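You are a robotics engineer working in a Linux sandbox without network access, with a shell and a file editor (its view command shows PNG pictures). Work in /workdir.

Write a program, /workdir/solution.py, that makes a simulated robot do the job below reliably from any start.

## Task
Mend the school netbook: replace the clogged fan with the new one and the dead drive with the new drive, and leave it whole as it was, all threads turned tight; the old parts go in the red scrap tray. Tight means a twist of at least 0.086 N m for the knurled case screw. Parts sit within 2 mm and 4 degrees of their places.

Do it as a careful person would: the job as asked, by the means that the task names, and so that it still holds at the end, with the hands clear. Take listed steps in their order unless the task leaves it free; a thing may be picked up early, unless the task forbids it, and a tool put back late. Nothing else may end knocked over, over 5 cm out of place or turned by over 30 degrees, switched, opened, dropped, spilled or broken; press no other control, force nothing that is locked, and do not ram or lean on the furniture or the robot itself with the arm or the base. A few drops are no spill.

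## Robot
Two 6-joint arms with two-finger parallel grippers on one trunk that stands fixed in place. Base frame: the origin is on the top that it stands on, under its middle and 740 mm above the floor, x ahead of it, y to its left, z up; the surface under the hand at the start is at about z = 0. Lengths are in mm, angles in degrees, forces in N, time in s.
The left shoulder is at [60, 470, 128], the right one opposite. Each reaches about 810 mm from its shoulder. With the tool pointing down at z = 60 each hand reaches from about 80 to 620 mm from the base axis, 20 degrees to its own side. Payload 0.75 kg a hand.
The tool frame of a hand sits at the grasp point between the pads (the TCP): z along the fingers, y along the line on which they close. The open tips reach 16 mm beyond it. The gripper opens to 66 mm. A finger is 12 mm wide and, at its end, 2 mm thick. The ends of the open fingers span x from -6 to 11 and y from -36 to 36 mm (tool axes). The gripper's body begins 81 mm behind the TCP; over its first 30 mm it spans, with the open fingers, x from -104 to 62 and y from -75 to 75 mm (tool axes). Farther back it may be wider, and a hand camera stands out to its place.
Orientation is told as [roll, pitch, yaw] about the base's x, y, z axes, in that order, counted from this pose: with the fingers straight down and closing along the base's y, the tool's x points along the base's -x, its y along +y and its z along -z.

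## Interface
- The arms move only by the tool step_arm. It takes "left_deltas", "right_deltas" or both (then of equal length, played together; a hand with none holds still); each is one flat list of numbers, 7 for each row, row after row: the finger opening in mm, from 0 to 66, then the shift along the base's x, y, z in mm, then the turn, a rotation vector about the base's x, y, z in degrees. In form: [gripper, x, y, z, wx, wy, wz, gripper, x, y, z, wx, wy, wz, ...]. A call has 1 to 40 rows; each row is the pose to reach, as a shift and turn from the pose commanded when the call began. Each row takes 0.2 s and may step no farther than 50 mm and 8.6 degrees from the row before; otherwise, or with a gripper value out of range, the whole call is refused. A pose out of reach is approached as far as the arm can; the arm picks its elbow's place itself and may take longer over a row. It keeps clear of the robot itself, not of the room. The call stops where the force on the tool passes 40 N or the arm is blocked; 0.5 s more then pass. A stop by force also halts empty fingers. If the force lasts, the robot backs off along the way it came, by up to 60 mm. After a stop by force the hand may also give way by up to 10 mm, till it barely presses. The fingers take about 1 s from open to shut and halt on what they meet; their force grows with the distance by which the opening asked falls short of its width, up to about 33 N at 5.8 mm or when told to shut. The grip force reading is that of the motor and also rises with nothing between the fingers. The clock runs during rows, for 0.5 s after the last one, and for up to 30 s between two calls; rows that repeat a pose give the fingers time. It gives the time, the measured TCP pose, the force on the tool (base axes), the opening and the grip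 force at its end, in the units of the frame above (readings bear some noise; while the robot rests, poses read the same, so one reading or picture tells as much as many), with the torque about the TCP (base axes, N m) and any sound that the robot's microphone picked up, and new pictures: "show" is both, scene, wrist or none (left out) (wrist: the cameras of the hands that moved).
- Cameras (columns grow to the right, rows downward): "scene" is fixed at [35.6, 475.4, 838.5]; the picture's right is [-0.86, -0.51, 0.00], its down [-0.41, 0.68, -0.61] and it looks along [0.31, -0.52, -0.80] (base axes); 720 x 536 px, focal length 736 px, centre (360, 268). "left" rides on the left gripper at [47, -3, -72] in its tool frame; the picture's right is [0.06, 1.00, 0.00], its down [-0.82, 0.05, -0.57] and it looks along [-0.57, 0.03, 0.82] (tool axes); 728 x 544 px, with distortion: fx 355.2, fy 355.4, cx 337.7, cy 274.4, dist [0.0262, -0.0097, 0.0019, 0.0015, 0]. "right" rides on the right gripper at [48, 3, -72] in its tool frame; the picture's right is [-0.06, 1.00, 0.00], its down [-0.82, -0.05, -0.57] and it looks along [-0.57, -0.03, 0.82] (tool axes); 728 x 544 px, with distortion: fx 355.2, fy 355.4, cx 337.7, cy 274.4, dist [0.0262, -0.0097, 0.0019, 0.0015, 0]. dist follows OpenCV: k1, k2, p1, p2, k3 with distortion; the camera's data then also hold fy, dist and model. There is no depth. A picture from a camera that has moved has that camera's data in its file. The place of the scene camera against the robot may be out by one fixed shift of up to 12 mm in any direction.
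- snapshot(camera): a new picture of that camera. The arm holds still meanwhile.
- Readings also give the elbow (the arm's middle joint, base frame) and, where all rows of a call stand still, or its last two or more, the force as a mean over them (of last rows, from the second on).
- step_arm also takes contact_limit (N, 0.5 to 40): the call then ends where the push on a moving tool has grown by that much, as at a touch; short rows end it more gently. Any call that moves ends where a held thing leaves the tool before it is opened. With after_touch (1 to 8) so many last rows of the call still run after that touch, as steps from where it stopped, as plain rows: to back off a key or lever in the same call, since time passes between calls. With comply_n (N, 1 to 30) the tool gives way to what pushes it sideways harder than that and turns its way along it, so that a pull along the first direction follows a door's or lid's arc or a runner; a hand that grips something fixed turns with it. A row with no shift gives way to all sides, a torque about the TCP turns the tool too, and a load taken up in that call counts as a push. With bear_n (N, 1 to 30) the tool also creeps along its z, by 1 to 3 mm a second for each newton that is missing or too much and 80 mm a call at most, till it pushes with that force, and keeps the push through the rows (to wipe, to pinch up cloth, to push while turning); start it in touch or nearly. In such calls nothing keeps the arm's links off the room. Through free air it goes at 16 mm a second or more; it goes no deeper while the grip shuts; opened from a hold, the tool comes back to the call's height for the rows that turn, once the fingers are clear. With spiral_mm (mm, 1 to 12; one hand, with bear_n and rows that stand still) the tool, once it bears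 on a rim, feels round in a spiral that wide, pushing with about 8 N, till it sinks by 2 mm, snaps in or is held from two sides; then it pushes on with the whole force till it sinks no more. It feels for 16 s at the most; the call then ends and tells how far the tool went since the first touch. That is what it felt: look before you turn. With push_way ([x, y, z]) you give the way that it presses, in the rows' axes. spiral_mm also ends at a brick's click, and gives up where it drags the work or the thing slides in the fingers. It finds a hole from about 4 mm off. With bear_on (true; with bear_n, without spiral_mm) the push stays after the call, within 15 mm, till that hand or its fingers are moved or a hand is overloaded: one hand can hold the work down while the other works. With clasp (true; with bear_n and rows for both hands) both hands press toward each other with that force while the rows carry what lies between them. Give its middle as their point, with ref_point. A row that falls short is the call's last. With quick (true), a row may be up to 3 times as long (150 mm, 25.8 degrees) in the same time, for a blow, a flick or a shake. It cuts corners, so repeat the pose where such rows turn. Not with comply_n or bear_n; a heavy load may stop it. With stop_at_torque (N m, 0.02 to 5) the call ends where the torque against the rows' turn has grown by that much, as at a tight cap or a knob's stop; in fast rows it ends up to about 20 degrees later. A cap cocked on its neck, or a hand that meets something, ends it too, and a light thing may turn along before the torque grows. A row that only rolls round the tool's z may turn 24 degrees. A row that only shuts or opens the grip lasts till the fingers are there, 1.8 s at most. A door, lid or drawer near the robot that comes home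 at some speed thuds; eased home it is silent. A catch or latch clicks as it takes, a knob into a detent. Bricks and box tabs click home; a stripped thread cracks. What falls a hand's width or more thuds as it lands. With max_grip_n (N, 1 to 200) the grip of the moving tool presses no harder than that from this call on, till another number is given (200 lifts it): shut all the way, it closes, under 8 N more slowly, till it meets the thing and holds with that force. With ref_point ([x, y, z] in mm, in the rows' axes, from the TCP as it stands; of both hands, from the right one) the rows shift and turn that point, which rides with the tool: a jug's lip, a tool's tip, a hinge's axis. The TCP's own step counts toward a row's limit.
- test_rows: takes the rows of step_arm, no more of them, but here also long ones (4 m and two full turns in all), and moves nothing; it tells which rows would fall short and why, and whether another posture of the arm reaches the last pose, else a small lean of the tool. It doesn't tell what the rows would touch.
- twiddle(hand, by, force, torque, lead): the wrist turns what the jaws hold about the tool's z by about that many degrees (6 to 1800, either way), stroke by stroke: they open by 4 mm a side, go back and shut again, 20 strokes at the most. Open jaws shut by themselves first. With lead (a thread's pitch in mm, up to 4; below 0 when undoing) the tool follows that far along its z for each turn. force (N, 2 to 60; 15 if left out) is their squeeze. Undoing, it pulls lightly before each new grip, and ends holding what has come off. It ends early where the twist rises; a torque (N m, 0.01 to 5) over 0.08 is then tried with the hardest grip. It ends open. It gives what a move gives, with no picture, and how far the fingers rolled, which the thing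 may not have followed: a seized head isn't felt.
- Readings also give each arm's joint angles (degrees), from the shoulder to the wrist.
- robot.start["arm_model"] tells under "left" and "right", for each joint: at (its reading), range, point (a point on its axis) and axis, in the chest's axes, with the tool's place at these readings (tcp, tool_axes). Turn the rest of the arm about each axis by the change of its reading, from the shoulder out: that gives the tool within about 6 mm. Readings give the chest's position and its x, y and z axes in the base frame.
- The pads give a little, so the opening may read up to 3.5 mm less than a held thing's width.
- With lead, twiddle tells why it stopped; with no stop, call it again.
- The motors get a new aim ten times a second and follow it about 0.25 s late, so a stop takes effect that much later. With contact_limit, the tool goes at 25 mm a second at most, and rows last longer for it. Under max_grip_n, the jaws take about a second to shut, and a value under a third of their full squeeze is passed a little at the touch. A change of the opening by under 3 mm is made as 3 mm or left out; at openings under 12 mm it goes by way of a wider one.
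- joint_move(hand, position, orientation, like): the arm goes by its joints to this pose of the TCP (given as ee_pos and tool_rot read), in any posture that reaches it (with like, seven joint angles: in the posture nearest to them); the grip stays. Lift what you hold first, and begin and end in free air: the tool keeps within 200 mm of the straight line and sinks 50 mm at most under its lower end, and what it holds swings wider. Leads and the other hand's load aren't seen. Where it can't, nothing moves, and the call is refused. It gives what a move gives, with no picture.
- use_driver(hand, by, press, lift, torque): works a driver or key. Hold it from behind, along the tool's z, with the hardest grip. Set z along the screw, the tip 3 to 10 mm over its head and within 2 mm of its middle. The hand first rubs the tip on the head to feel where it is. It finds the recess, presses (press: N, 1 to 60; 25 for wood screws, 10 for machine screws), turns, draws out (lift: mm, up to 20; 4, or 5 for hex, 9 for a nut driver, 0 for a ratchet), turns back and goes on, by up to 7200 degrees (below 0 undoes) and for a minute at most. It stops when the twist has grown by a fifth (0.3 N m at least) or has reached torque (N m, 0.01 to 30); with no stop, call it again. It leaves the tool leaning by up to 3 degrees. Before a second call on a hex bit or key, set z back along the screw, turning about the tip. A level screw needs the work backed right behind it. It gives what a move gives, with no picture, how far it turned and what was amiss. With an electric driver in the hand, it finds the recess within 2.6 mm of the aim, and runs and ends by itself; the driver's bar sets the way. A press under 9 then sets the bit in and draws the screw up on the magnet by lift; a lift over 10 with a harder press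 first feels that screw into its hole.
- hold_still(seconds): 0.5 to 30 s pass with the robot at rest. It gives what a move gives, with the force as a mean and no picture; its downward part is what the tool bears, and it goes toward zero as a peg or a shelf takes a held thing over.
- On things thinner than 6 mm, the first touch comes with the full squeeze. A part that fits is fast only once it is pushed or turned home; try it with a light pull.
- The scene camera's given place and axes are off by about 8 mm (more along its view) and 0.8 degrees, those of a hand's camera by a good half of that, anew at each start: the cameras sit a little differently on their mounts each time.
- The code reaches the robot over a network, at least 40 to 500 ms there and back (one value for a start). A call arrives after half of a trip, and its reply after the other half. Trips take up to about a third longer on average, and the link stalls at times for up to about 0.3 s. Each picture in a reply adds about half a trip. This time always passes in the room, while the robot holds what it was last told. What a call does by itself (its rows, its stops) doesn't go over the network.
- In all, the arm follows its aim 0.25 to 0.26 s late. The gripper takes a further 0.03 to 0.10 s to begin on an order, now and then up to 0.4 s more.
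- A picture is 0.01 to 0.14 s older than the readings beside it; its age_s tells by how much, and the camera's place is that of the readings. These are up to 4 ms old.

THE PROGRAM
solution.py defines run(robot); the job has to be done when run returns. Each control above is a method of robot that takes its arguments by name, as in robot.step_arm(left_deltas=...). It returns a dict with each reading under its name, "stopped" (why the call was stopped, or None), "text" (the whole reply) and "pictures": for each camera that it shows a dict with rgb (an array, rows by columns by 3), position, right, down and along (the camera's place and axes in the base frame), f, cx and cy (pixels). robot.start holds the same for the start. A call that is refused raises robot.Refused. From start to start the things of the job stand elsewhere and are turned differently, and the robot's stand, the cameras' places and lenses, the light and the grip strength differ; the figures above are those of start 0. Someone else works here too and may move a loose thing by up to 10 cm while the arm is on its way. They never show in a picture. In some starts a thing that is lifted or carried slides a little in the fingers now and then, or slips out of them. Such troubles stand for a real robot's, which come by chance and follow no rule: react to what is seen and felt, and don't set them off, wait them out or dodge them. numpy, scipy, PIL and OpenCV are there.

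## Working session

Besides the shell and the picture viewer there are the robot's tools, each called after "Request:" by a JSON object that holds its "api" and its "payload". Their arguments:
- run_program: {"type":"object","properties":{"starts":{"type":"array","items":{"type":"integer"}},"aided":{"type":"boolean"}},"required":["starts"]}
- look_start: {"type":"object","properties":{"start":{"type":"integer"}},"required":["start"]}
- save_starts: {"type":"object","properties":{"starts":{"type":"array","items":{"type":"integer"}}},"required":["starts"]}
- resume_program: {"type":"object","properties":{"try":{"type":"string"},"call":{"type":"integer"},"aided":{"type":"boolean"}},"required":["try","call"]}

Start 0 reads:
t: 0.0
left_ee_pos: [329.7, 124.9, 230.7]
left_tool_rot: [0.9, 0.8, -0.3]
left_ft_force: [-0.5, 0.6, -0.8]
left_torque: [0.01, 0.01, 0.01]
left_width: 66.0
left_gripper_force: 0.1
left_joint angles: [52.0, 16.9, 0.0, 66.8, 0.1, 97.5, 51.6]
left_elbow: [149.0, 356.0, 397.9]
right_ee_pos: [312.5, -164.4, 231.8]
right_tool_rot: [-1.0, 0.6, 0.3]
right_ft_force: [0.2, -0.1, 0.1]
right_torque: [0.03, 0.08, 0.02]
right_width: 66.0
right_gripper_force: 0.0
right_joint angles: [50.5, 8.0, 0.0, 79.2, -0.1, 93.9, 50.2]
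right_elbow: [124.0, -391.9, 417.0]
chest position: [-0.1, 0.1, 128.1]
chest axes: [[1.0, -0.0002, 0.0], [0.0002, 1.0, 0.0], [0.0, 0.0, 1.0]]
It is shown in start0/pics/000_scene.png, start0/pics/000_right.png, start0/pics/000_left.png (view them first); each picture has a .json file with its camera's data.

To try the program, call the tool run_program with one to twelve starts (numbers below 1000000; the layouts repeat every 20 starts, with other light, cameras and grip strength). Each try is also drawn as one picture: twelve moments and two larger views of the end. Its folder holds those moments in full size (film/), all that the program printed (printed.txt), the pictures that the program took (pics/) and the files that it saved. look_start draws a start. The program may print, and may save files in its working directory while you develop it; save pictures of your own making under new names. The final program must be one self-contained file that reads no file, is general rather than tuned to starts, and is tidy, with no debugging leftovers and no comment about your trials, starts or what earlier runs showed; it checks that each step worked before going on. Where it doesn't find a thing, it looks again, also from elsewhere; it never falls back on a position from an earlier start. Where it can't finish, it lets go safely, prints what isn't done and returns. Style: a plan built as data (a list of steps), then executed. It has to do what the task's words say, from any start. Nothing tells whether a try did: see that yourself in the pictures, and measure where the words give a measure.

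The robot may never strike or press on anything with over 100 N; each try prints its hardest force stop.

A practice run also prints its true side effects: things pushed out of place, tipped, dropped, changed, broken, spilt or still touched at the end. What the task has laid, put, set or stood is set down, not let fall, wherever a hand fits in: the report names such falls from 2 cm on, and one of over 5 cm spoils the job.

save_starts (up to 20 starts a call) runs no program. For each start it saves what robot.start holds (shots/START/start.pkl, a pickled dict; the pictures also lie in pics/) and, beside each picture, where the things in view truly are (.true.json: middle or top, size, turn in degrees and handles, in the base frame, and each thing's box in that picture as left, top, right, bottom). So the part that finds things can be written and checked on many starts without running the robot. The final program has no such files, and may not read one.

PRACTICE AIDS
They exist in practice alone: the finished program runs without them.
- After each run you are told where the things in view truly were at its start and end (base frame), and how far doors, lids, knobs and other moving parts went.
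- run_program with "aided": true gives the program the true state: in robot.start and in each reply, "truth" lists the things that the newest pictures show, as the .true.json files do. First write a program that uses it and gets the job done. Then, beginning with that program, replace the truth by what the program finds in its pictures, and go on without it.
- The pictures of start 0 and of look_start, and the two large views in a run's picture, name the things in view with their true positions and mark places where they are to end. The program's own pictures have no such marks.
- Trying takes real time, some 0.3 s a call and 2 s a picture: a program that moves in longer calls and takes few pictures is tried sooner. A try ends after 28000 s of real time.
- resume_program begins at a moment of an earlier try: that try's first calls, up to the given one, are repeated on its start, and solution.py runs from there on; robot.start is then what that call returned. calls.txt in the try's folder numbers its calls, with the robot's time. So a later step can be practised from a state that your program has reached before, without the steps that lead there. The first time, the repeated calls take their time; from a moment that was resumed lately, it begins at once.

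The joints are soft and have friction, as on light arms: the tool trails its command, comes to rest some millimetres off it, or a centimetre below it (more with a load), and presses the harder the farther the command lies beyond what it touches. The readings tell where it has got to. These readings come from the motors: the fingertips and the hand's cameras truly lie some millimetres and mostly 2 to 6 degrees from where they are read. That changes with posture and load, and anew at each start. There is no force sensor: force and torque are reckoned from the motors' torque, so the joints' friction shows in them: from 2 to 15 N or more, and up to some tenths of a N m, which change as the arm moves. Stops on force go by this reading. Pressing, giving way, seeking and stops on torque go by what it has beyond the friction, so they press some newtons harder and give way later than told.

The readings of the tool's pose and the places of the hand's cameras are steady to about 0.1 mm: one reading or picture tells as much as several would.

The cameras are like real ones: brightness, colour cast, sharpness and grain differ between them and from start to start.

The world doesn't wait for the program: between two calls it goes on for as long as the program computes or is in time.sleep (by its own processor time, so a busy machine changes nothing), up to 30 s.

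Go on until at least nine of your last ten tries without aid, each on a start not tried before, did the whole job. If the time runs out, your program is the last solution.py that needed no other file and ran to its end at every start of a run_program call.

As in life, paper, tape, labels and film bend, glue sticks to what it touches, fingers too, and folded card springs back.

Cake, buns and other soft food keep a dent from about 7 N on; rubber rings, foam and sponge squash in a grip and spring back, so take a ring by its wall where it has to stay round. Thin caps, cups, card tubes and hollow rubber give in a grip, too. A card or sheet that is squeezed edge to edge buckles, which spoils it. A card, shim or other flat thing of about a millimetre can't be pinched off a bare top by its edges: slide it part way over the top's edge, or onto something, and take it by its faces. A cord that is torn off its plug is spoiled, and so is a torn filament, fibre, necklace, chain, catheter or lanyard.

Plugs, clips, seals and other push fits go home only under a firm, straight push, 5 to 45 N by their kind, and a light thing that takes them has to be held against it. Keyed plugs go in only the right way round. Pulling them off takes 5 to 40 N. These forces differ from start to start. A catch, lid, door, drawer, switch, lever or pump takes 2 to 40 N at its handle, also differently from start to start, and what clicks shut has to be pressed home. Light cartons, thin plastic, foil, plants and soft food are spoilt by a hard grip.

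```bash
cd /workdir; ls -laR . | head -50; cat start0/pics/*.json; nproc; free -g; python3 -c "import sys, cv2, scipy, numpy; print(sys.version, cv2.__version__, scipy.__version__, numpy.__version__)"
```

```text
.:
total 16
drwxr-xr-x  4 agent agent 4096 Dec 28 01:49 .
drwxr-xr-x 22 root  root  4096 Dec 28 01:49 ..
drwxr-xr-x  2 agent agent 4096 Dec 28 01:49 pics
drwxr-xr-x  3 agent agent 4096 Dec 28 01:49 start0

./pics:
total 8
drwxr-xr-x 2 agent agent 4096 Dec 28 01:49 .
drwxr-xr-x 4 agent agent 4096 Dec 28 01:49 ..

./start0:
total 12
drwxr-xr-x 3 agent agent 4096 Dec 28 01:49 .
drwxr-xr-x 4 agent agent 4096 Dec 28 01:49 ..
drwxr-xr-x 2 agent agent 4096 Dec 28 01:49 pics

./start0/pics:
total 1520
drwxr-xr-x 2 agent agent   4096 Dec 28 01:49 .
drwxr-xr-x 3 agent agent   4096 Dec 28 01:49 ..
-rw-r--r-- 1 agent agent    273 Jan  1  1970 000_left.json
-rw-r--r-- 1 agent agent 490403 Jan  1  1970 000_left.png
-rw-r--r-- 1 agent agent    275 Jan  1  1970 000_right.json
-rw-r--r-- 1 agent agent 492436 Jan  1  1970 000_right.png
-rw-r--r-- 1 agent agent    194 Jan  1  1970 000_scene.json
-rw-r--r-- 1 agent agent 548458 Jan  1  1970 000_scene.png
{"position": [282.9, 120.8, 302.9], "right": [-0.0536, 0.9984, 0.0164], "down": [0.8252, 0.0351, 0.5638], "along": [0.5623, 0.0437, -0.8258], "f": 355.2, "cx": 337.7, "cy": 274.4, "fy": 355.4, "dist": [0.0262, -0.0097, 0.0019, 0.0015, 0], "model": "radial", "age_s": 0.049}{"position": [265.6, -160.6, 304.3], "right": [0.0549, 0.9984, -0.0181], "down": [0.8234, -0.035, 0.5665], "along": [0.5648, -0.0461, -0.8239], "f": 355.2, "cx": 337.7, "cy": 274.4, "fy": 355.4, "dist": [0.0262, -0.0097, 0.0019, 0.0015, 0], "model": "radial", "age_s": 0.038}{"position": [35.6, 475.4, 838.5], "right": [-0.8582, -0.5133, 0.0], "down": [-0.4085, 0.683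, -0.6055], "along": [0.3108, -0.5196, -0.7959], "f": 736.3, "cx": 360.0, "cy": 268.0, "age_s": 0.025}2
               total        used        free      shared  buff/cache   available
Mem:               3           0           3           0           0           3
Swap:              0           0           0
3.13.15 (main, Aug  5 2026, 12:25:43) [GCC 15.3.0] 4.12.0 1.16.1 2.3.5
```

View /workdir/start0/pics/000_scene.png

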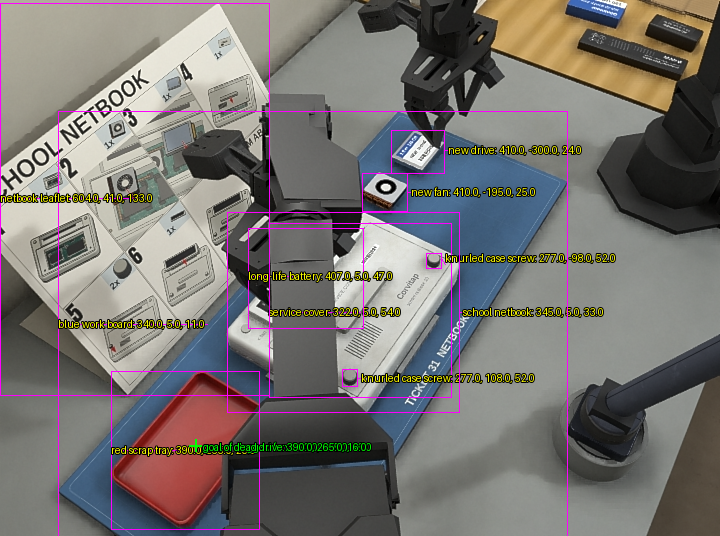

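View /workdir/start0/pics/000_right.png

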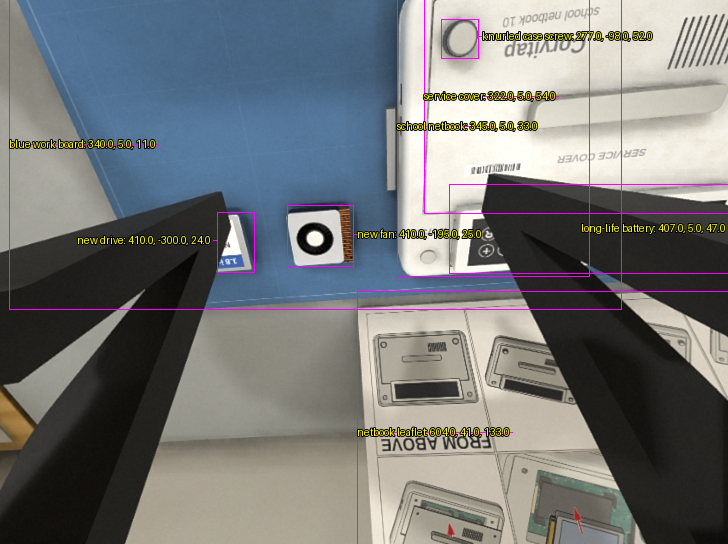

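View /workdir/start0/pics/000_left.png

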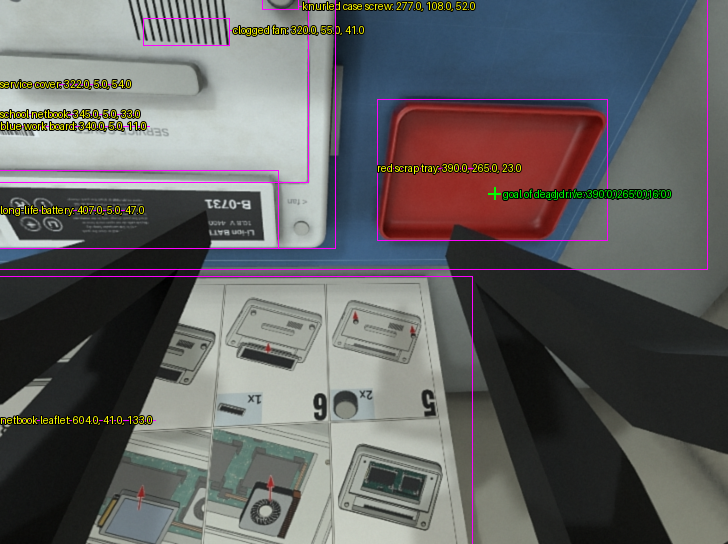

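Request:
{"api": "save_starts", "payload": {"starts": [0,1,2,3,4,5,6,7,8,9,10,11,12,13,14,15,16,17,18,19]}}

```text
shots/0: start.pkl, pics/000_scene.true.json, pics/000_right.true.json, pics/000_left.true.json
shots/1: start.pkl, pics/000_scene.true.json, pics/000_right.true.json, pics/000_left.true.json
shots/2: start.pkl, pics/000_scene.true.json, pics/000_right.true.json, pics/000_left.true.json
shots/3: start.pkl, pics/000_scene.true.json, pics/000_right.true.json, pics/000_left.true.json
shots/4: start.pkl, pics/000_scene.true.json, pics/000_right.true.json, pics/000_left.true.json
shots/5: start.pkl, pics/000_scene.true.json, pics/000_right.true.json, pics/000_left.true.json
shots/6: start.pkl, pics/000_scene.true.json, pics/000_right.true.json, pics/000_left.true.json
shots/7: start.pkl, pics/000_scene.true.json, pics/000_right.true.json, pics/000_left.true.json
shots/8: start.pkl, pics/000_scene.true.json, pics/000_right.true.json, pics/000_left.true.json
shots/9: start.pkl, pics/000_scene.true.json, pics/000_right.true.json, pics/000_left.true.json
shots/10: start.pkl, pics/000_scene.true.json, pics/000_right.true.json, pics/000_left.true.json
shots/11: start.pkl, pics/000_scene.true.json, pics/000_right.true.json, pics/000_left.true.json
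shots/12: start.pkl, pics/000_scene.true.json, pics/000_right.true.json, pics/000_left.true.json
shots/13: start.pkl, pics/000_scene.true.json, pics/000_right.true.json, pics/000_left.true.json
shots/14: start.pkl, pics/000_scene.true.json, pics/000_right.true.json, pics/000_left.true.json
shots/15: start.pkl, pics/000_scene.true.json, pics/000_right.true.json, pics/000_left.true.json
shots/16: start.pkl, pics/000_scene.true.json, pics/000_right.true.json, pics/000_left.true.json
shots/17: start.pkl, pics/000_scene.true.json, pics/000_right.true.json, pics/000_left.true.json
shots/18: start.pkl, pics/000_scene.true.json, pics/000_right.true.json, pics/000_left.true.json
shots/19: start.pkl, pics/000_scene.true.json, pics/000_right.true.json, pics/000_left.true.json
```

```bash
cd /workdir; ls -R shots/0; cat shots/0/pics/000_scene.true.json; echo; cat shots/0/pics/000_left.true.json; echo; python3 -c "
import pickle
d=pickle.load(open('shots/0/start.pkl','rb'))
for k,v in d.items():
    if k=='pictures':
        for c,p in v.items(): print(c,{a:(b if a!='rgb' else b.shape) for a,b in p.items()})
    else: print(k,':',v)
"
```

```text
shots/0:
pics
start.pkl

shots/0/pics:
000_left.json
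000_left.png
000_left.true.json
000_right.json
000_right.png
000_right.true.json
000_scene.json
000_scene.png
000_scene.true.json
{"time_s": 0.0, "things": [{"name": "new fan", "centre": [410.0, -195.0, 25.0], "size": [52.0, 50.0, 10.0], "yaw": -90.0, "tilt": 0, "foot_top_z": [20.0, 30.0], "box": [362, 173, 407, 211]}, {"name": "new drive", "centre": [410.0, -300.0, 24.0], "size": [78.0, 54.0, 8.0], "yaw": -90.0, "tilt": 0, "foot_top_z": [20.0, 28.0], "box": [391, 130, 444, 173]}, {"name": "service cover", "centre": [322.0, 5.0, 54.0], "size": [235.0, 128.0, 14.0], "yaw": -90.0, "tilt": 0, "foot_top_z": [47.0, 61.0], "box": [269, 223, 451, 397]}, {"name": "knurled case screw", "centre": [277.0, 108.0, 52.0], "size": [18.0, 18.0, 19.0], "yaw": -90.0, "tilt": 0, "foot_top_z": [42.0, 61.0], "box": [342, 369, 357, 386]}, {"name": "knurled case screw", "centre": [277.0, -98.0, 52.0], "size": [18.0, 18.0, 19.0], "yaw": -90.0, "tilt": 0, "foot_top_z": [42.0, 61.0], "box": [426, 253, 441, 268]}, {"name": "long-life battery", "centre": [407.0, 5.0, 47.0], "size": [189.0, 54.0, 30.0], "yaw": -90.0, "tilt": 0, "foot_top_z": [32.0, 62.0], "box": [248, 228, 363, 328]}, {"name": "clogged fan", "centre": [320.0, 55.0, 41.0], "size": [52.0, 50.0, 10.0], "yaw": -90.0, "tilt": 0, "foot_top_z": [36.0, 46.0]}, {"name": "scrap tray", "top": [390.0, 265.0, 16.0], "size": [154.0, 104.0], "yaw": -90.0}, {"name": "school netbook", "centre": [345.0, 5.0, 33.0], "size": [266.0, 200.0, 41.0], "yaw": -90.0, "tilt": 0, "foot_top_z": [12.0, 53.0], "box": [227, 212, 459, 412]}, {"name": "blue work board", "centre": [340.0, 5.0, 11.0], "size": [760.0, 300.0, 22.0], "yaw": -90.0, "tilt": 0, "foot_top_z": [0.0, 22.0], "box": [58, 111, 567, 536]}, {"name": "red scrap tray", "centre": [390.0, 265.0, 23.0],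 "size": [160.0, 110.0, 22.0], "yaw": -90.0, "tilt": 0, "foot_top_z": [12.0, 34.0], "box": [111, 371, 259, 529]}, {"name": "netbook leaflet", "centre": [604.0, 41.0, 133.0], "size": [420.0, 193.0, 265.0], "yaw": -90.0, "tilt": 0, "foot_top_z": [0.0, 265.0], "box": [0, 3, 269, 395]}]}
{"time_s": 0.0, "things": [{"name": "new fan", "centre": [410.0, -195.0, 25.0], "size": [52.0, 50.0, 10.0], "yaw": -90.0, "tilt": 0, "foot_top_z": [20.0, 30.0]}, {"name": "new drive", "centre": [410.0, -300.0, 24.0], "size": [78.0, 54.0, 8.0], "yaw": -90.0, "tilt": 0, "foot_top_z": [20.0, 28.0]}, {"name": "service cover", "centre": [322.0, 5.0, 54.0], "size": [235.0, 128.0, 14.0], "yaw": -90.0, "tilt": 0, "foot_top_z": [47.0, 61.0], "box": [-54, -17, 308, 182]}, {"name": "knurled case screw", "centre": [277.0, 108.0, 52.0], "size": [18.0, 18.0, 19.0], "yaw": -90.0, "tilt": 0, "foot_top_z": [42.0, 61.0], "box": [262, -17, 298, 9]}, {"name": "knurled case screw", "centre": [277.0, -98.0, 52.0], "size": [18.0, 18.0, 19.0], "yaw": -90.0, "tilt": 0, "foot_top_z": [42.0, 61.0]}, {"name": "long-life battery", "centre": [407.0, 5.0, 47.0], "size": [189.0, 54.0, 30.0], "yaw": -90.0, "tilt": 0, "foot_top_z": [32.0, 62.0], "box": [-29, 170, 278, 248]}, {"name": "clogged fan", "centre": [320.0, 55.0, 41.0], "size": [52.0, 50.0, 10.0], "yaw": -90.0, "tilt": 0, "foot_top_z": [36.0, 46.0], "box": [143, 18, 229, 45]}, {"name": "scrap tray", "top": [390.0, 265.0, 16.0], "size": [154.0, 104.0], "yaw": -90.0}, {"name": "school netbook", "centre": [345.0, 5.0, 33.0], "size": [266.0, 200.0, 41.0], "yaw": -90.0, "tilt": 0, "foot_top_z": [12.0, 53.0], "box": [-54, -17, 335, 248]}, {"name": "blue work board", "centre": [340.0, 5.0, 11.0], "size": [760.0, 300.0, 22.0], "yaw": -90.0, "tilt": 0, "foot_top_z": [0.0, 22.0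], "box": [-54, -18, 707, 269]}, {"name": "red scrap tray", "centre": [390.0, 265.0, 23.0], "size": [160.0, 110.0, 22.0], "yaw": -90.0, "tilt": 0, "foot_top_z": [12.0, 34.0], "box": [377, 99, 607, 240]}, {"name": "netbook leaflet", "centre": [604.0, 41.0, 133.0], "size": [420.0, 193.0, 265.0], "yaw": -90.0, "tilt": 0, "foot_top_z": [0.0, 265.0], "box": [-54, 276, 472, 569]}]}
stopped : None
text : t: 0.0
left_ee_pos: [329.7, 124.9, 230.7]
left_tool_rot: [0.9, 0.8, -0.3]
left_ft_force: [-0.5, 0.6, -0.8]
left_torque: [0.01, 0.01, 0.01]
left_width: 66.0
left_gripper_force: 0.1
left_joint angles: [52.0, 16.9, 0.0, 66.8, 0.1, 97.5, 51.6]
left_elbow: [149.0, 356.0, 397.9]
right_ee_pos: [312.5, -164.4, 231.8]
right_tool_rot: [-1.0, 0.6, 0.3]
right_ft_force: [0.2, -0.1, 0.1]
right_torque: [0.03, 0.08, 0.02]
right_width: 66.0
right_gripper_force: 0.0
right_joint angles: [50.5, 8.0, 0.0, 79.2, -0.1, 93.9, 50.2]
right_elbow: [124.0, -391.9, 417.0]
chest position: [-0.1, 0.1, 128.1]
chest axes: [[1.0, -0.0002, 0.0], [0.0002, 1.0, 0.0], [0.0, 0.0, 1.0]]
t : 0.0
left_ee_pos : [329.7, 124.9, 230.7]
left_tool_rot : [0.9, 0.8, -0.3]
left_ft_force : [-0.5, 0.6, -0.8]
left_torque : [0.01, 0.01, 0.01]
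left_width : 66.0
left_gripper_force : 0.1
left_joint angles : [52.0, 16.9, 0.0, 66.8, 0.1, 97.5, 51.6]
left_elbow : [149.0, 356.0, 397.9]
right_ee_pos : [312.5, -164.4, 231.8]
right_tool_rot : [-1.0, 0.6, 0.3]
right_ft_force : [0.2, -0.1, 0.1]
right_torque : [0.03, 0.08, 0.02]
right_width : 66.0
right_gripper_force : 0.0
right_joint angles : [50.5, 8.0, 0.0, 79.2, -0.1, 93.9, 50.2]
right_elbow : [124.0, -391.9, 417.0]
chest position : [-0.1, 0.1, 128.1]
chest axes : [[1.0, -0.0002, 0.0], [0.0002, 1.0, 0.0], [0.0, 0.0, 1.0]]
scene {'position': array([ 35.6, 475.4, 838.5]), 'right': array([-0.8582, -0.5133,  0.    ]), 'down': array([-0.4085,  0.683 , -0.6055]), 'along': array([ 0.3108, -0.5196, -0.7959]), 'f': 736.3, 'cx': 360.0, 'cy': 268.0, 'age_s': 0.025, 'rgb': (536, 720, 3)}
right {'position': array([ 265.6, -160.6,  304.3]), 'right': array([ 0.0549,  0.9984, -0.0181]), 'down': array([ 0.8234, -0.035 ,  0.5665]), 'along': array([ 0.5648, -0.0461, -0.8239]), 'f': 355.2, 'cx': 337.7, 'cy': 274.4, 'fy': 355.4, 'dist': array([ 0.0262, -0.0097,  0.0019,  0.0015,  0.    ]), 'model': 'radial', 'age_s': 0.038, 'rgb': (544, 728, 3)}
left {'position': array([282.9, 120.8, 302.9]), 'right': array([-0.0536,  0.9984,  0.0164]), 'down': array([0.8252, 0.0351, 0.5638]), 'along': array([ 0.5623,  0.0437, -0.8258]), 'f': 355.2, 'cx': 337.7, 'cy': 274.4, 'fy': 355.4, 'dist': array([ 0.0262, -0.0097,  0.0019,  0.0015,  0.    ]), 'model': 'radial', 'age_s': 0.049, 'rgb': (544, 728, 3)}
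arm_model : {'left': {'at': [51.96, 16.91, 0.01, 66.85, 0.09, 97.51, 51.6], 'range': [[-175.0, 175.0], [-104.0, 70.0], [0.0, 0.0], [2.0, 178.0], [-175.0, 175.0], [-105.0, 126.0], [-175.0, 175.0]], 'point': [[60.0, 470.0, -48.0], [60.0, 470.0, 0.0], [60.0, 470.0, 0.0], [148.9, 356.4, 269.7], [271.4, 199.8, 291.5], [332.6, 121.5, 302.4], [331.1, 123.3, 197.7]], 'axis': [[0.0, 0.0, -1.0], [0.7876, 0.6162, 0.0], [0.0, 0.0, 0.0], [0.7876, 0.6162, 0.0], [-0.6126, 0.7829, -0.1088], [0.7877, 0.6161, -0.0015], [0.0148, -0.0164, 0.9998]], 'slides': [False, False, False, False, False, False, False], 'tcp': [329.8, 124.8, 102.7], 'tool_axes': [[-0.9999, 0.0055, 0.0141], [0.0057, 0.9999, 0.0163], [-0.014, 0.0164, -0.9998]]}, 'right': {'at': [50.51, 8.03, 0.0, 79.21, -0.08, 93.94, 50.16], 'range': [[-175.0, 175.0], [-104.0, 70.0], [0.0, 0.0], [2.0, 178.0], [-175.0, 175.0], [-105.0, 126.0], [-175.0, 175.0]], 'point': [[60.0, -470.0, -48.0], [60.0, -470.0, 0.0], [60.0, -470.0, 0.0], [124.1, -392.2, 288.8], [251.2, -238.0, 298.4], [314.7, -160.9, 303.3], [313.5, -162.7, 198.5]], 'axis': [[0.0, 0.0, 1.0], [-0.7717, 0.6359, 0.0], [0.0, 0.0, 0.0], [-0.7717, 0.6359, 0.0], [0.6352, 0.7708, 0.0483], [-0.7717, 0.636, -0.0014], [-0.0119, -0.0167, -0.9998]], 'slides': [False, False, False, False, False, False, False], 'tcp': [312.4, -164.2, 103.6], 'tool_axes': [[-0.9999, -0.0052, 0.0112], [-0.0054, 0.9998, -0.0166], [-0.0111, -0.0166, -0.9998]]}}
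```

```bash
cd /workdir; mkdir -p v; python3 -c "
from PIL import Image
import numpy as np
for part in range(2):
    ims=[Image.open(f'shots/{i}/pics/000_scene.png').convert('RGB').resize((540,402)) for i in range(part*9,part*9+9)]
    W=Image.new('RGB',(540*3,402*3))
    for k,im in enumerate(ims): W.paste(im,((k%3)*540,(k//3)*402))
    W.save(f'v/scenes{part}.png')
"
```

```text
(no output)
```

View /workdir/v/scenes0.png

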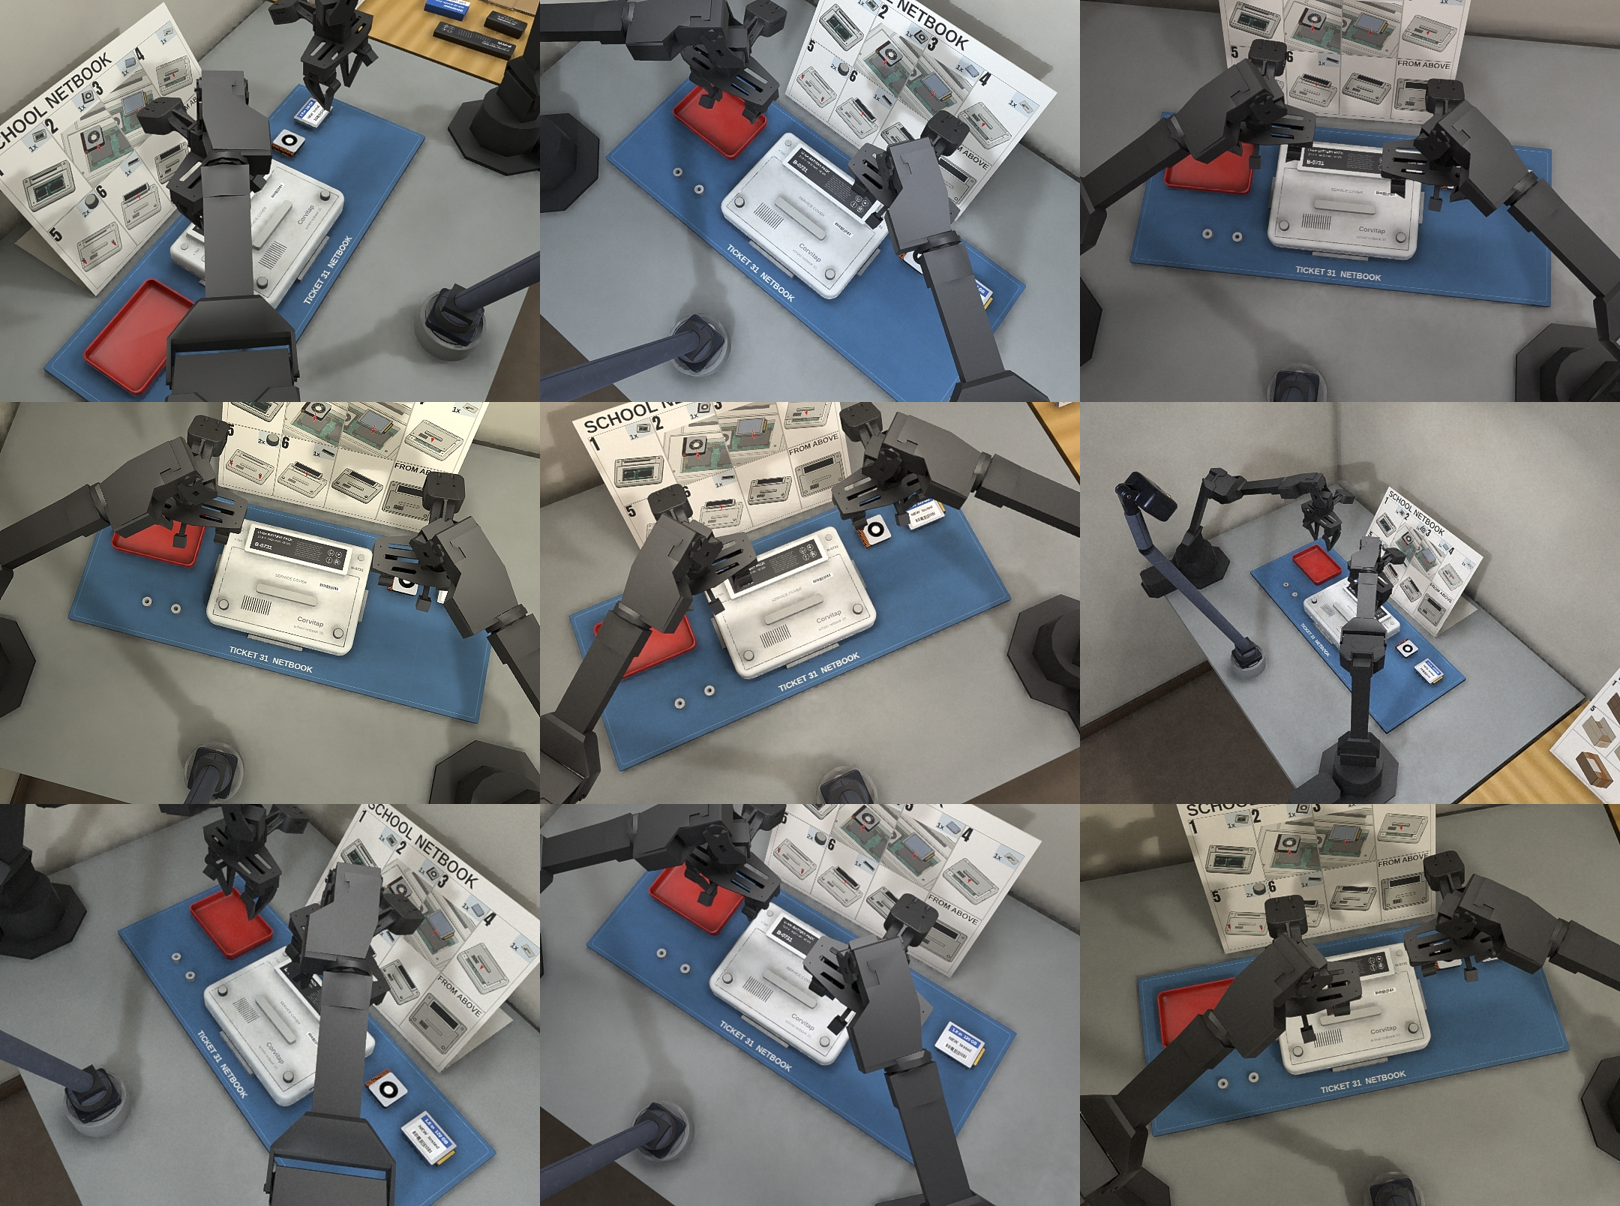

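```bash
cd /workdir; python3 -c "
import json,pickle
for i in range(20):
    t=json.load(open(f'shots/{i}/pics/000_scene.true.json'))['things']
    d=pickle.load(open(f'shots/{i}/start.pkl','rb'))
    print('---',i,d['left_ee_pos'],d['right_ee_pos'],d['pictures']['scene']['position'], d['chest position'])
    print('  '+'; '.join(f\"{x['name'][:12]} {[round(v) for v in x.get('centre',x.get('top'))]} {x['yaw']}\" for x in t if x['name'] not in('scrap tray',)))
"
```

```text
--- 0 [329.7, 124.9, 230.7] [312.5, -164.4, 231.8] [ 35.6 475.4 838.5] [-0.1, 0.1, 128.1]
  new fan [410, -195, 25] -90.0; new drive [410, -300, 24] -90.0; service cove [322, 5, 54] -90.0; knurled case [277, 108, 52] -90.0; knurled case [277, -98, 52] -90.0; long-life ba [407, 5, 47] -90.0; clogged fan [320, 55, 41] -90.0; school netbo [345, 5, 33] -90.0; blue work bo [340, 5, 11] -90.0; red scrap tr [390, 265, 23] -90.0; netbook leaf [604, 41, 133] -90.0
--- 1 [312.0, 165.9, 231.0] [322.8, -141.1, 230.7] [  43.5 -211.6  979.4] [-0.1, 0.0, 128.0]
  new fan [360, -195, 25] -90.0; new drive [360, -300, 24] -90.0; service cove [272, 5, 54] -90.0; knurled case [227, 108, 52] -90.0; knurled case [227, -98, 52] -90.0; long-life ba [357, 5, 47] -90.0; clogged fan [270, 55, 41] -90.0; red scrap tr [340, 265, 23] -90.0; school netbo [295, 5, 33] -90.0; blue work bo [290, 5, 11] -90.0; netbook leaf [562, -1, 133] -91.0
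--- 2 [345.9, 70.5, 230.1] [310.9, -166.8, 231.4] [ 55.7 -89.4 996.5] [-0.3, -0.1, 128.0]
  new fan [410, -245, 25] -90.0; new drive [410, -350, 24] -90.0; service cove [322, -45, 54] -90.0; knurled case [277, 58, 52] -90.0; knurled case [277, -148, 52] -90.0; long-life ba [407, -45, 47] -90.0; clogged fan [320, 5, 41] -90.0; school netbo [345, -45, 33] -90.0; red scrap tr [390, 215, 23] -90.0; blue work bo [340, -45, 11] -90.0; netbook leaf [612, -9, 133] -89.0
--- 3 [338.3, 100.0, 229.8] [346.2, -232.9, 231.7] [  93.1  -78.2 1008.2] [-0.2, -0.1, 128.0]
  new fan [410, -245, 25] -90.0; new drive [410, -350, 24] -90.0; service cove [321, -45, 54] -90.0; knurled case [277, 58, 52] -90.0; knurled case [277, -148, 52] -90.0; long-life ba [407, -45, 47] -90.0; clogged fan [320, 5, 41] -90.0; red scrap tr [390, 215, 23] -90.0; school netbo [345, -45, 33] -90.0; blue work bo [340, -45, 11] -90.0; netbook leaf [610, -70, 133] -90.0
--- 4 [345.5, 68.9, 229.3] [358.9, -213.1, 231.6] [ 68.   31.1 997. ] [0.1, 0.1, 127.8]
  new fan [410, -245, 25] -90.0; new drive [410, -350, 24] -90.0; service cove [321, -45, 54] -90.0; knurled case [277, 58, 52] -90.0; knurled case [277, -148, 52] -90.0; long-life ba [407, -45, 47] -90.0; clogged fan [320, 5, 41] -90.0; school netbo [345, -45, 33] -90.0; blue work bo [340, -45, 11] -90.0; red scrap tr [390, 215, 23] -90.0; netbook leaf [610, -46, 133] -92.0
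--- 5 [343.6, 86.2, 264.8] [316.1, -155.6, 231.1] [-302.2 -941.3 1364.1] [-0.1, 0.1, 128.1]
  new fan [410, -245, 25] -90.0; new drive [410, -350, 24] -90.0; service cove [321, -45, 54] -90.0; knurled case [277, 58, 52] -90.0; knurled case [277, -148, 52] -90.0; long-life ba [407, -45, 47] -90.0; clogged fan [320, 5, 41] -90.0; school netbo [345, -45, 33] -90.0; blue work bo [340, -45, 11] -90.0; red scrap tr [390, 215, 23] -90.0; netbook leaf [610, -42, 133] -88.0
--- 6 [341.8, 86.4, 229.8] [314.4, -161.6, 271.9] [  35.1 -476.2  868. ] [0.1, 0.1, 128.0]
  new fan [410, -245, 25] -90.0; new drive [410, -350, 24] -90.0; service cove [321, -45, 54] -90.0; knurled case [277, 58, 52] -90.0; knurled case [277, -148, 52] -90.0; long-life ba [407, -45, 47] -90.0; clogged fan [320, 5, 41] -90.0; school netbo [345, -45, 33] -90.0; red scrap tr [390, 215, 23] -90.0; blue work bo [340, -45, 11] -90.0; netbook leaf [607, -57, 133] -89.0
--- 7 [347.4, 60.7, 229.4] [299.3, -189.2, 301.8] [ 118.2 -231.4  993.8] [-0.2, 0.1, 128.0]
  new fan [410, -245, 25] -90.0; new drive [410, -350, 24] -90.0; service cove [321, -45, 54] -90.0; knurled case [277, 58, 52] -90.0; knurled case [277, -148, 52] -90.0; long-life ba [407, -45, 47] -90.0; clogged fan [320, 5, 41] -90.0; school netbo [345, -45, 33] -90.0; blue work bo [340, -45, 11] -90.0; red scrap tr [390, 215, 23] -90.0; netbook leaf [608, -60, 133] -89.0
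--- 8 [275.5, 87.2, 279.0] [318.0, -151.1, 231.6] [ 40.5  53.4 994.6] [0.0, -0.1, 128.1]
  new fan [410, -195, 25] -90.0; new drive [410, -300, 24] -90.0; service cove [322, 5, 54] -90.0; knurled case [277, 108, 52] -90.0; knurled case [277, -98, 52] -90.0; long-life ba [407, 5, 47] -90.0; clogged fan [320, 55, 41] -90.0; school netbo [345, 5, 33] -90.0; blue work bo [340, 5, 11] -90.0; red scrap tr [390, 265, 23] -90.0; netbook leaf [605, 5, 133] -90.0
--- 9 [333.6, 114.9, 230.2] [358.7, -212.1, 231.4] [  95.7   -6.7 1008.7] [0.0, 0.0, 127.8]
  new fan [410, -245, 25] -90.0; new drive [410, -350, 24] -90.0; service cove [321, -45, 54] -90.0; knurled case [277, 58, 52] -90.0; knurled case [277, -148, 52] -90.0; long-life ba [407, -45, 47] -90.0; clogged fan [320, 5, 41] -90.0; red scrap tr [390, 215, 23] -90.0; school netbo [345, -45, 33] -90.0; blue work bo [340, -45, 11] -90.0; netbook leaf [610, -30, 133] -90.0
--- 10 [346.3, 67.5, 229.1] [336.5, -247.9, 273.0] [  99.4   31.3 1006.6] [-0.1, 0.2, 128.1]
  new fan [410, -245, 25] -90.0; new drive [410, -350, 24] -90.0; service cove [322, -45, 54] -90.0; knurled case [277, 58, 52] -90.0; knurled case [277, -148, 52] -90.0; long-life ba [407, -45, 47] -90.0; clogged fan [320, 5, 41] -90.0; school netbo [345, -45, 33] -90.0; blue work bo [340, -45, 11] -90.0; red scrap tr [390, 215, 23] -90.0; netbook leaf [607, -31, 133] -89.0
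--- 11 [343.9, 80.2, 253.7] [313.6, -160.9, 231.7] [  81.3 -291.   968. ] [-0.0, -0.1, 127.9]
  new fan [410, -245, 25] -90.0; new drive [410, -350, 24] -90.0; service cove [321, -45, 54] -90.0; knurled case [277, 58, 52] -90.0; knurled case [277, -148, 52] -90.0; long-life ba [407, -45, 47] -90.0; clogged fan [320, 5, 41] -90.0; school netbo [345, -45, 33] -90.0; blue work bo [340, -45, 11] -90.0; red scrap tr [390, 215, 23] -90.0; netbook leaf [611, -88, 133] -89.0
--- 12 [331.4, 121.7, 230.6] [317.2, -154.0, 231.2] [ 119.3  -46.9 1013.7] [0.0, -0.1, 128.1]
  new fan [410, -245, 25] -90.0; new drive [410, -350, 24] -90.0; service cove [321, -45, 54] -90.0; knurled case [277, 58, 52] -90.0; knurled case [277, -148, 52] -90.0; long-life ba [407, -45, 47] -90.0; clogged fan [320, 5, 41] -90.0; school netbo [345, -45, 33] -90.0; red scrap tr [390, 215, 23] -90.0; blue work bo [340, -45, 11] -90.0; netbook leaf [613, -42, 133] -91.0
--- 13 [341.5, 90.6, 257.0] [296.0, -193.3, 283.0] [ 88.3 148.6 983.4] [0.1, -0.2, 128.0]
  new fan [410, -245, 25] -90.0; new drive [410, -350, 24] -90.0; service cove [321, -45, 54] -90.0; knurled case [277, 58, 52] -90.0; knurled case [277, -148, 52] -90.0; long-life ba [407, -45, 47] -90.0; clogged fan [320, 5, 41] -90.0; school netbo [345, -45, 33] -90.0; red scrap tr [390, 215, 23] -90.0; blue work bo [340, -45, 11] -90.0; netbook leaf [607, -38, 133] -89.0
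--- 14 [346.4, 67.0, 229.6] [313.7, -160.4, 231.5] [ 30.7 111.6 973.8] [-0.0, 0.0, 128.1]
  new fan [410, -245, 25] -90.0; new drive [410, -350, 24] -90.0; service cove [321, -45, 54] -90.0; knurled case [277, 58, 52] -90.0; knurled case [277, -148, 52] -90.0; long-life ba [407, -45, 47] -90.0; clogged fan [320, 5, 41] -90.0; school netbo [345, -45, 33] -90.0; blue work bo [340, -45, 11] -90.0; red scrap tr [390, 215, 23] -90.0; netbook leaf [613, -33, 133] -90.0
--- 15 [333.5, 115.3, 230.2] [411.2, -305.7, 231.5] [ 37.1 -57.7 995.2] [0.1, -0.1, 128.0]
  new fan [410, -245, 25] -90.0; new drive [410, -350, 24] -90.0; service cove [321, -45, 54] -90.0; knurled case [277, 58, 52] -90.0; knurled case [277, -148, 52] -90.0; long-life ba [407, -45, 47] -90.0; clogged fan [320, 5, 41] -90.0; red scrap tr [390, 215, 23] -90.0; school netbo [345, -45, 33] -90.0; blue work bo [340, -45, 11] -90.0; netbook leaf [605, -45, 133] -90.0
--- 16 [339.9, 93.0, 230.0] [337.6, -246.9, 277.0] [  12.  -133.8  982.4] [0.1, 0.2, 127.8]
  new fan [410, -245, 25] -90.0; new drive [410, -350, 24] -90.0; service cove [322, -45, 54] -90.0; knurled case [277, 58, 52] -90.0; knurled case [277, -148, 52] -90.0; long-life ba [407, -45, 47] -90.0; clogged fan [320, 5, 41] -90.0; school netbo [345, -45, 33] -90.0; red scrap tr [390, 215, 23] -90.0; blue work bo [340, -45, 11] -90.0; netbook leaf [605, -45, 133] -90.0
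--- 17 [331.2, 123.1, 230.8] [303.8, -181.2, 273.2] [  76.9 -257.4  979.4] [-0.2, -0.0, 128.0]
  new fan [410, -245, 25] -90.0; new drive [410, -350, 24] -90.0; service cove [321, -45, 54] -90.0; knurled case [277, 58, 52] -90.0; knurled case [277, -148, 52] -90.0; long-life ba [407, -45, 47] -90.0; clogged fan [320, 5, 41] -90.0; red scrap tr [390, 215, 23] -90.0; school netbo [345, -45, 33] -90.0; blue work bo [340, -45, 11] -90.0; netbook leaf [605, -45, 133] -90.0
--- 18 [341.5, 90.8, 261.7] [360.4, -210.2, 231.3] [-69.2 -12.  647.1] [-0.0, 0.4, 128.1]
  new fan [410, -245, 25] -90.0; new drive [410, -350, 24] -90.0; service cove [321, -45, 54] -90.0; knurled case [277, 58, 52] -90.0; knurled case [277, -148, 52] -90.0; long-life ba [407, -45, 47] -90.0; clogged fan [320, 5, 41] -90.0; school netbo [345, -45, 33] -90.0; blue work bo [340, -45, 11] -90.0; red scrap tr [390, 215, 23] -90.0; netbook leaf [605, -45, 133] -90.0
--- 19 [339.0, 96.3, 230.2] [307.5, -172.5, 231.9] [  56. -208.  985.] [-0.0, 0.1, 127.9]
  new fan [410, -245, 25] -90.0; new drive [410, -350, 24] -90.0; service cove [322, -45, 54] -90.0; knurled case [277, 58, 52] -90.0; knurled case [277, -148, 52] -90.0; long-life ba [407, -45, 47] -90.0; clogged fan [320, 5, 41] -90.0; school netbo [345, -45, 33] -90.0; red scrap tr [390, 215, 23] -90.0; blue work bo [340, -45, 11] -90.0; netbook leaf [605, -45, 133] -90.0
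```

```bash
cd /workdir; python3 -c "
from PIL import Image
im=Image.open('shots/18/pics/000_scene.png').convert('RGB'); im.resize((1440,1072),Image.LANCZOS).save('v/a.png')
im=Image.open('shots/3/pics/000_scene.png').convert('RGB'); im.resize((1440,1072),Image.LANCZOS).save('v/b.png')
"
```

```text
(no output)
```

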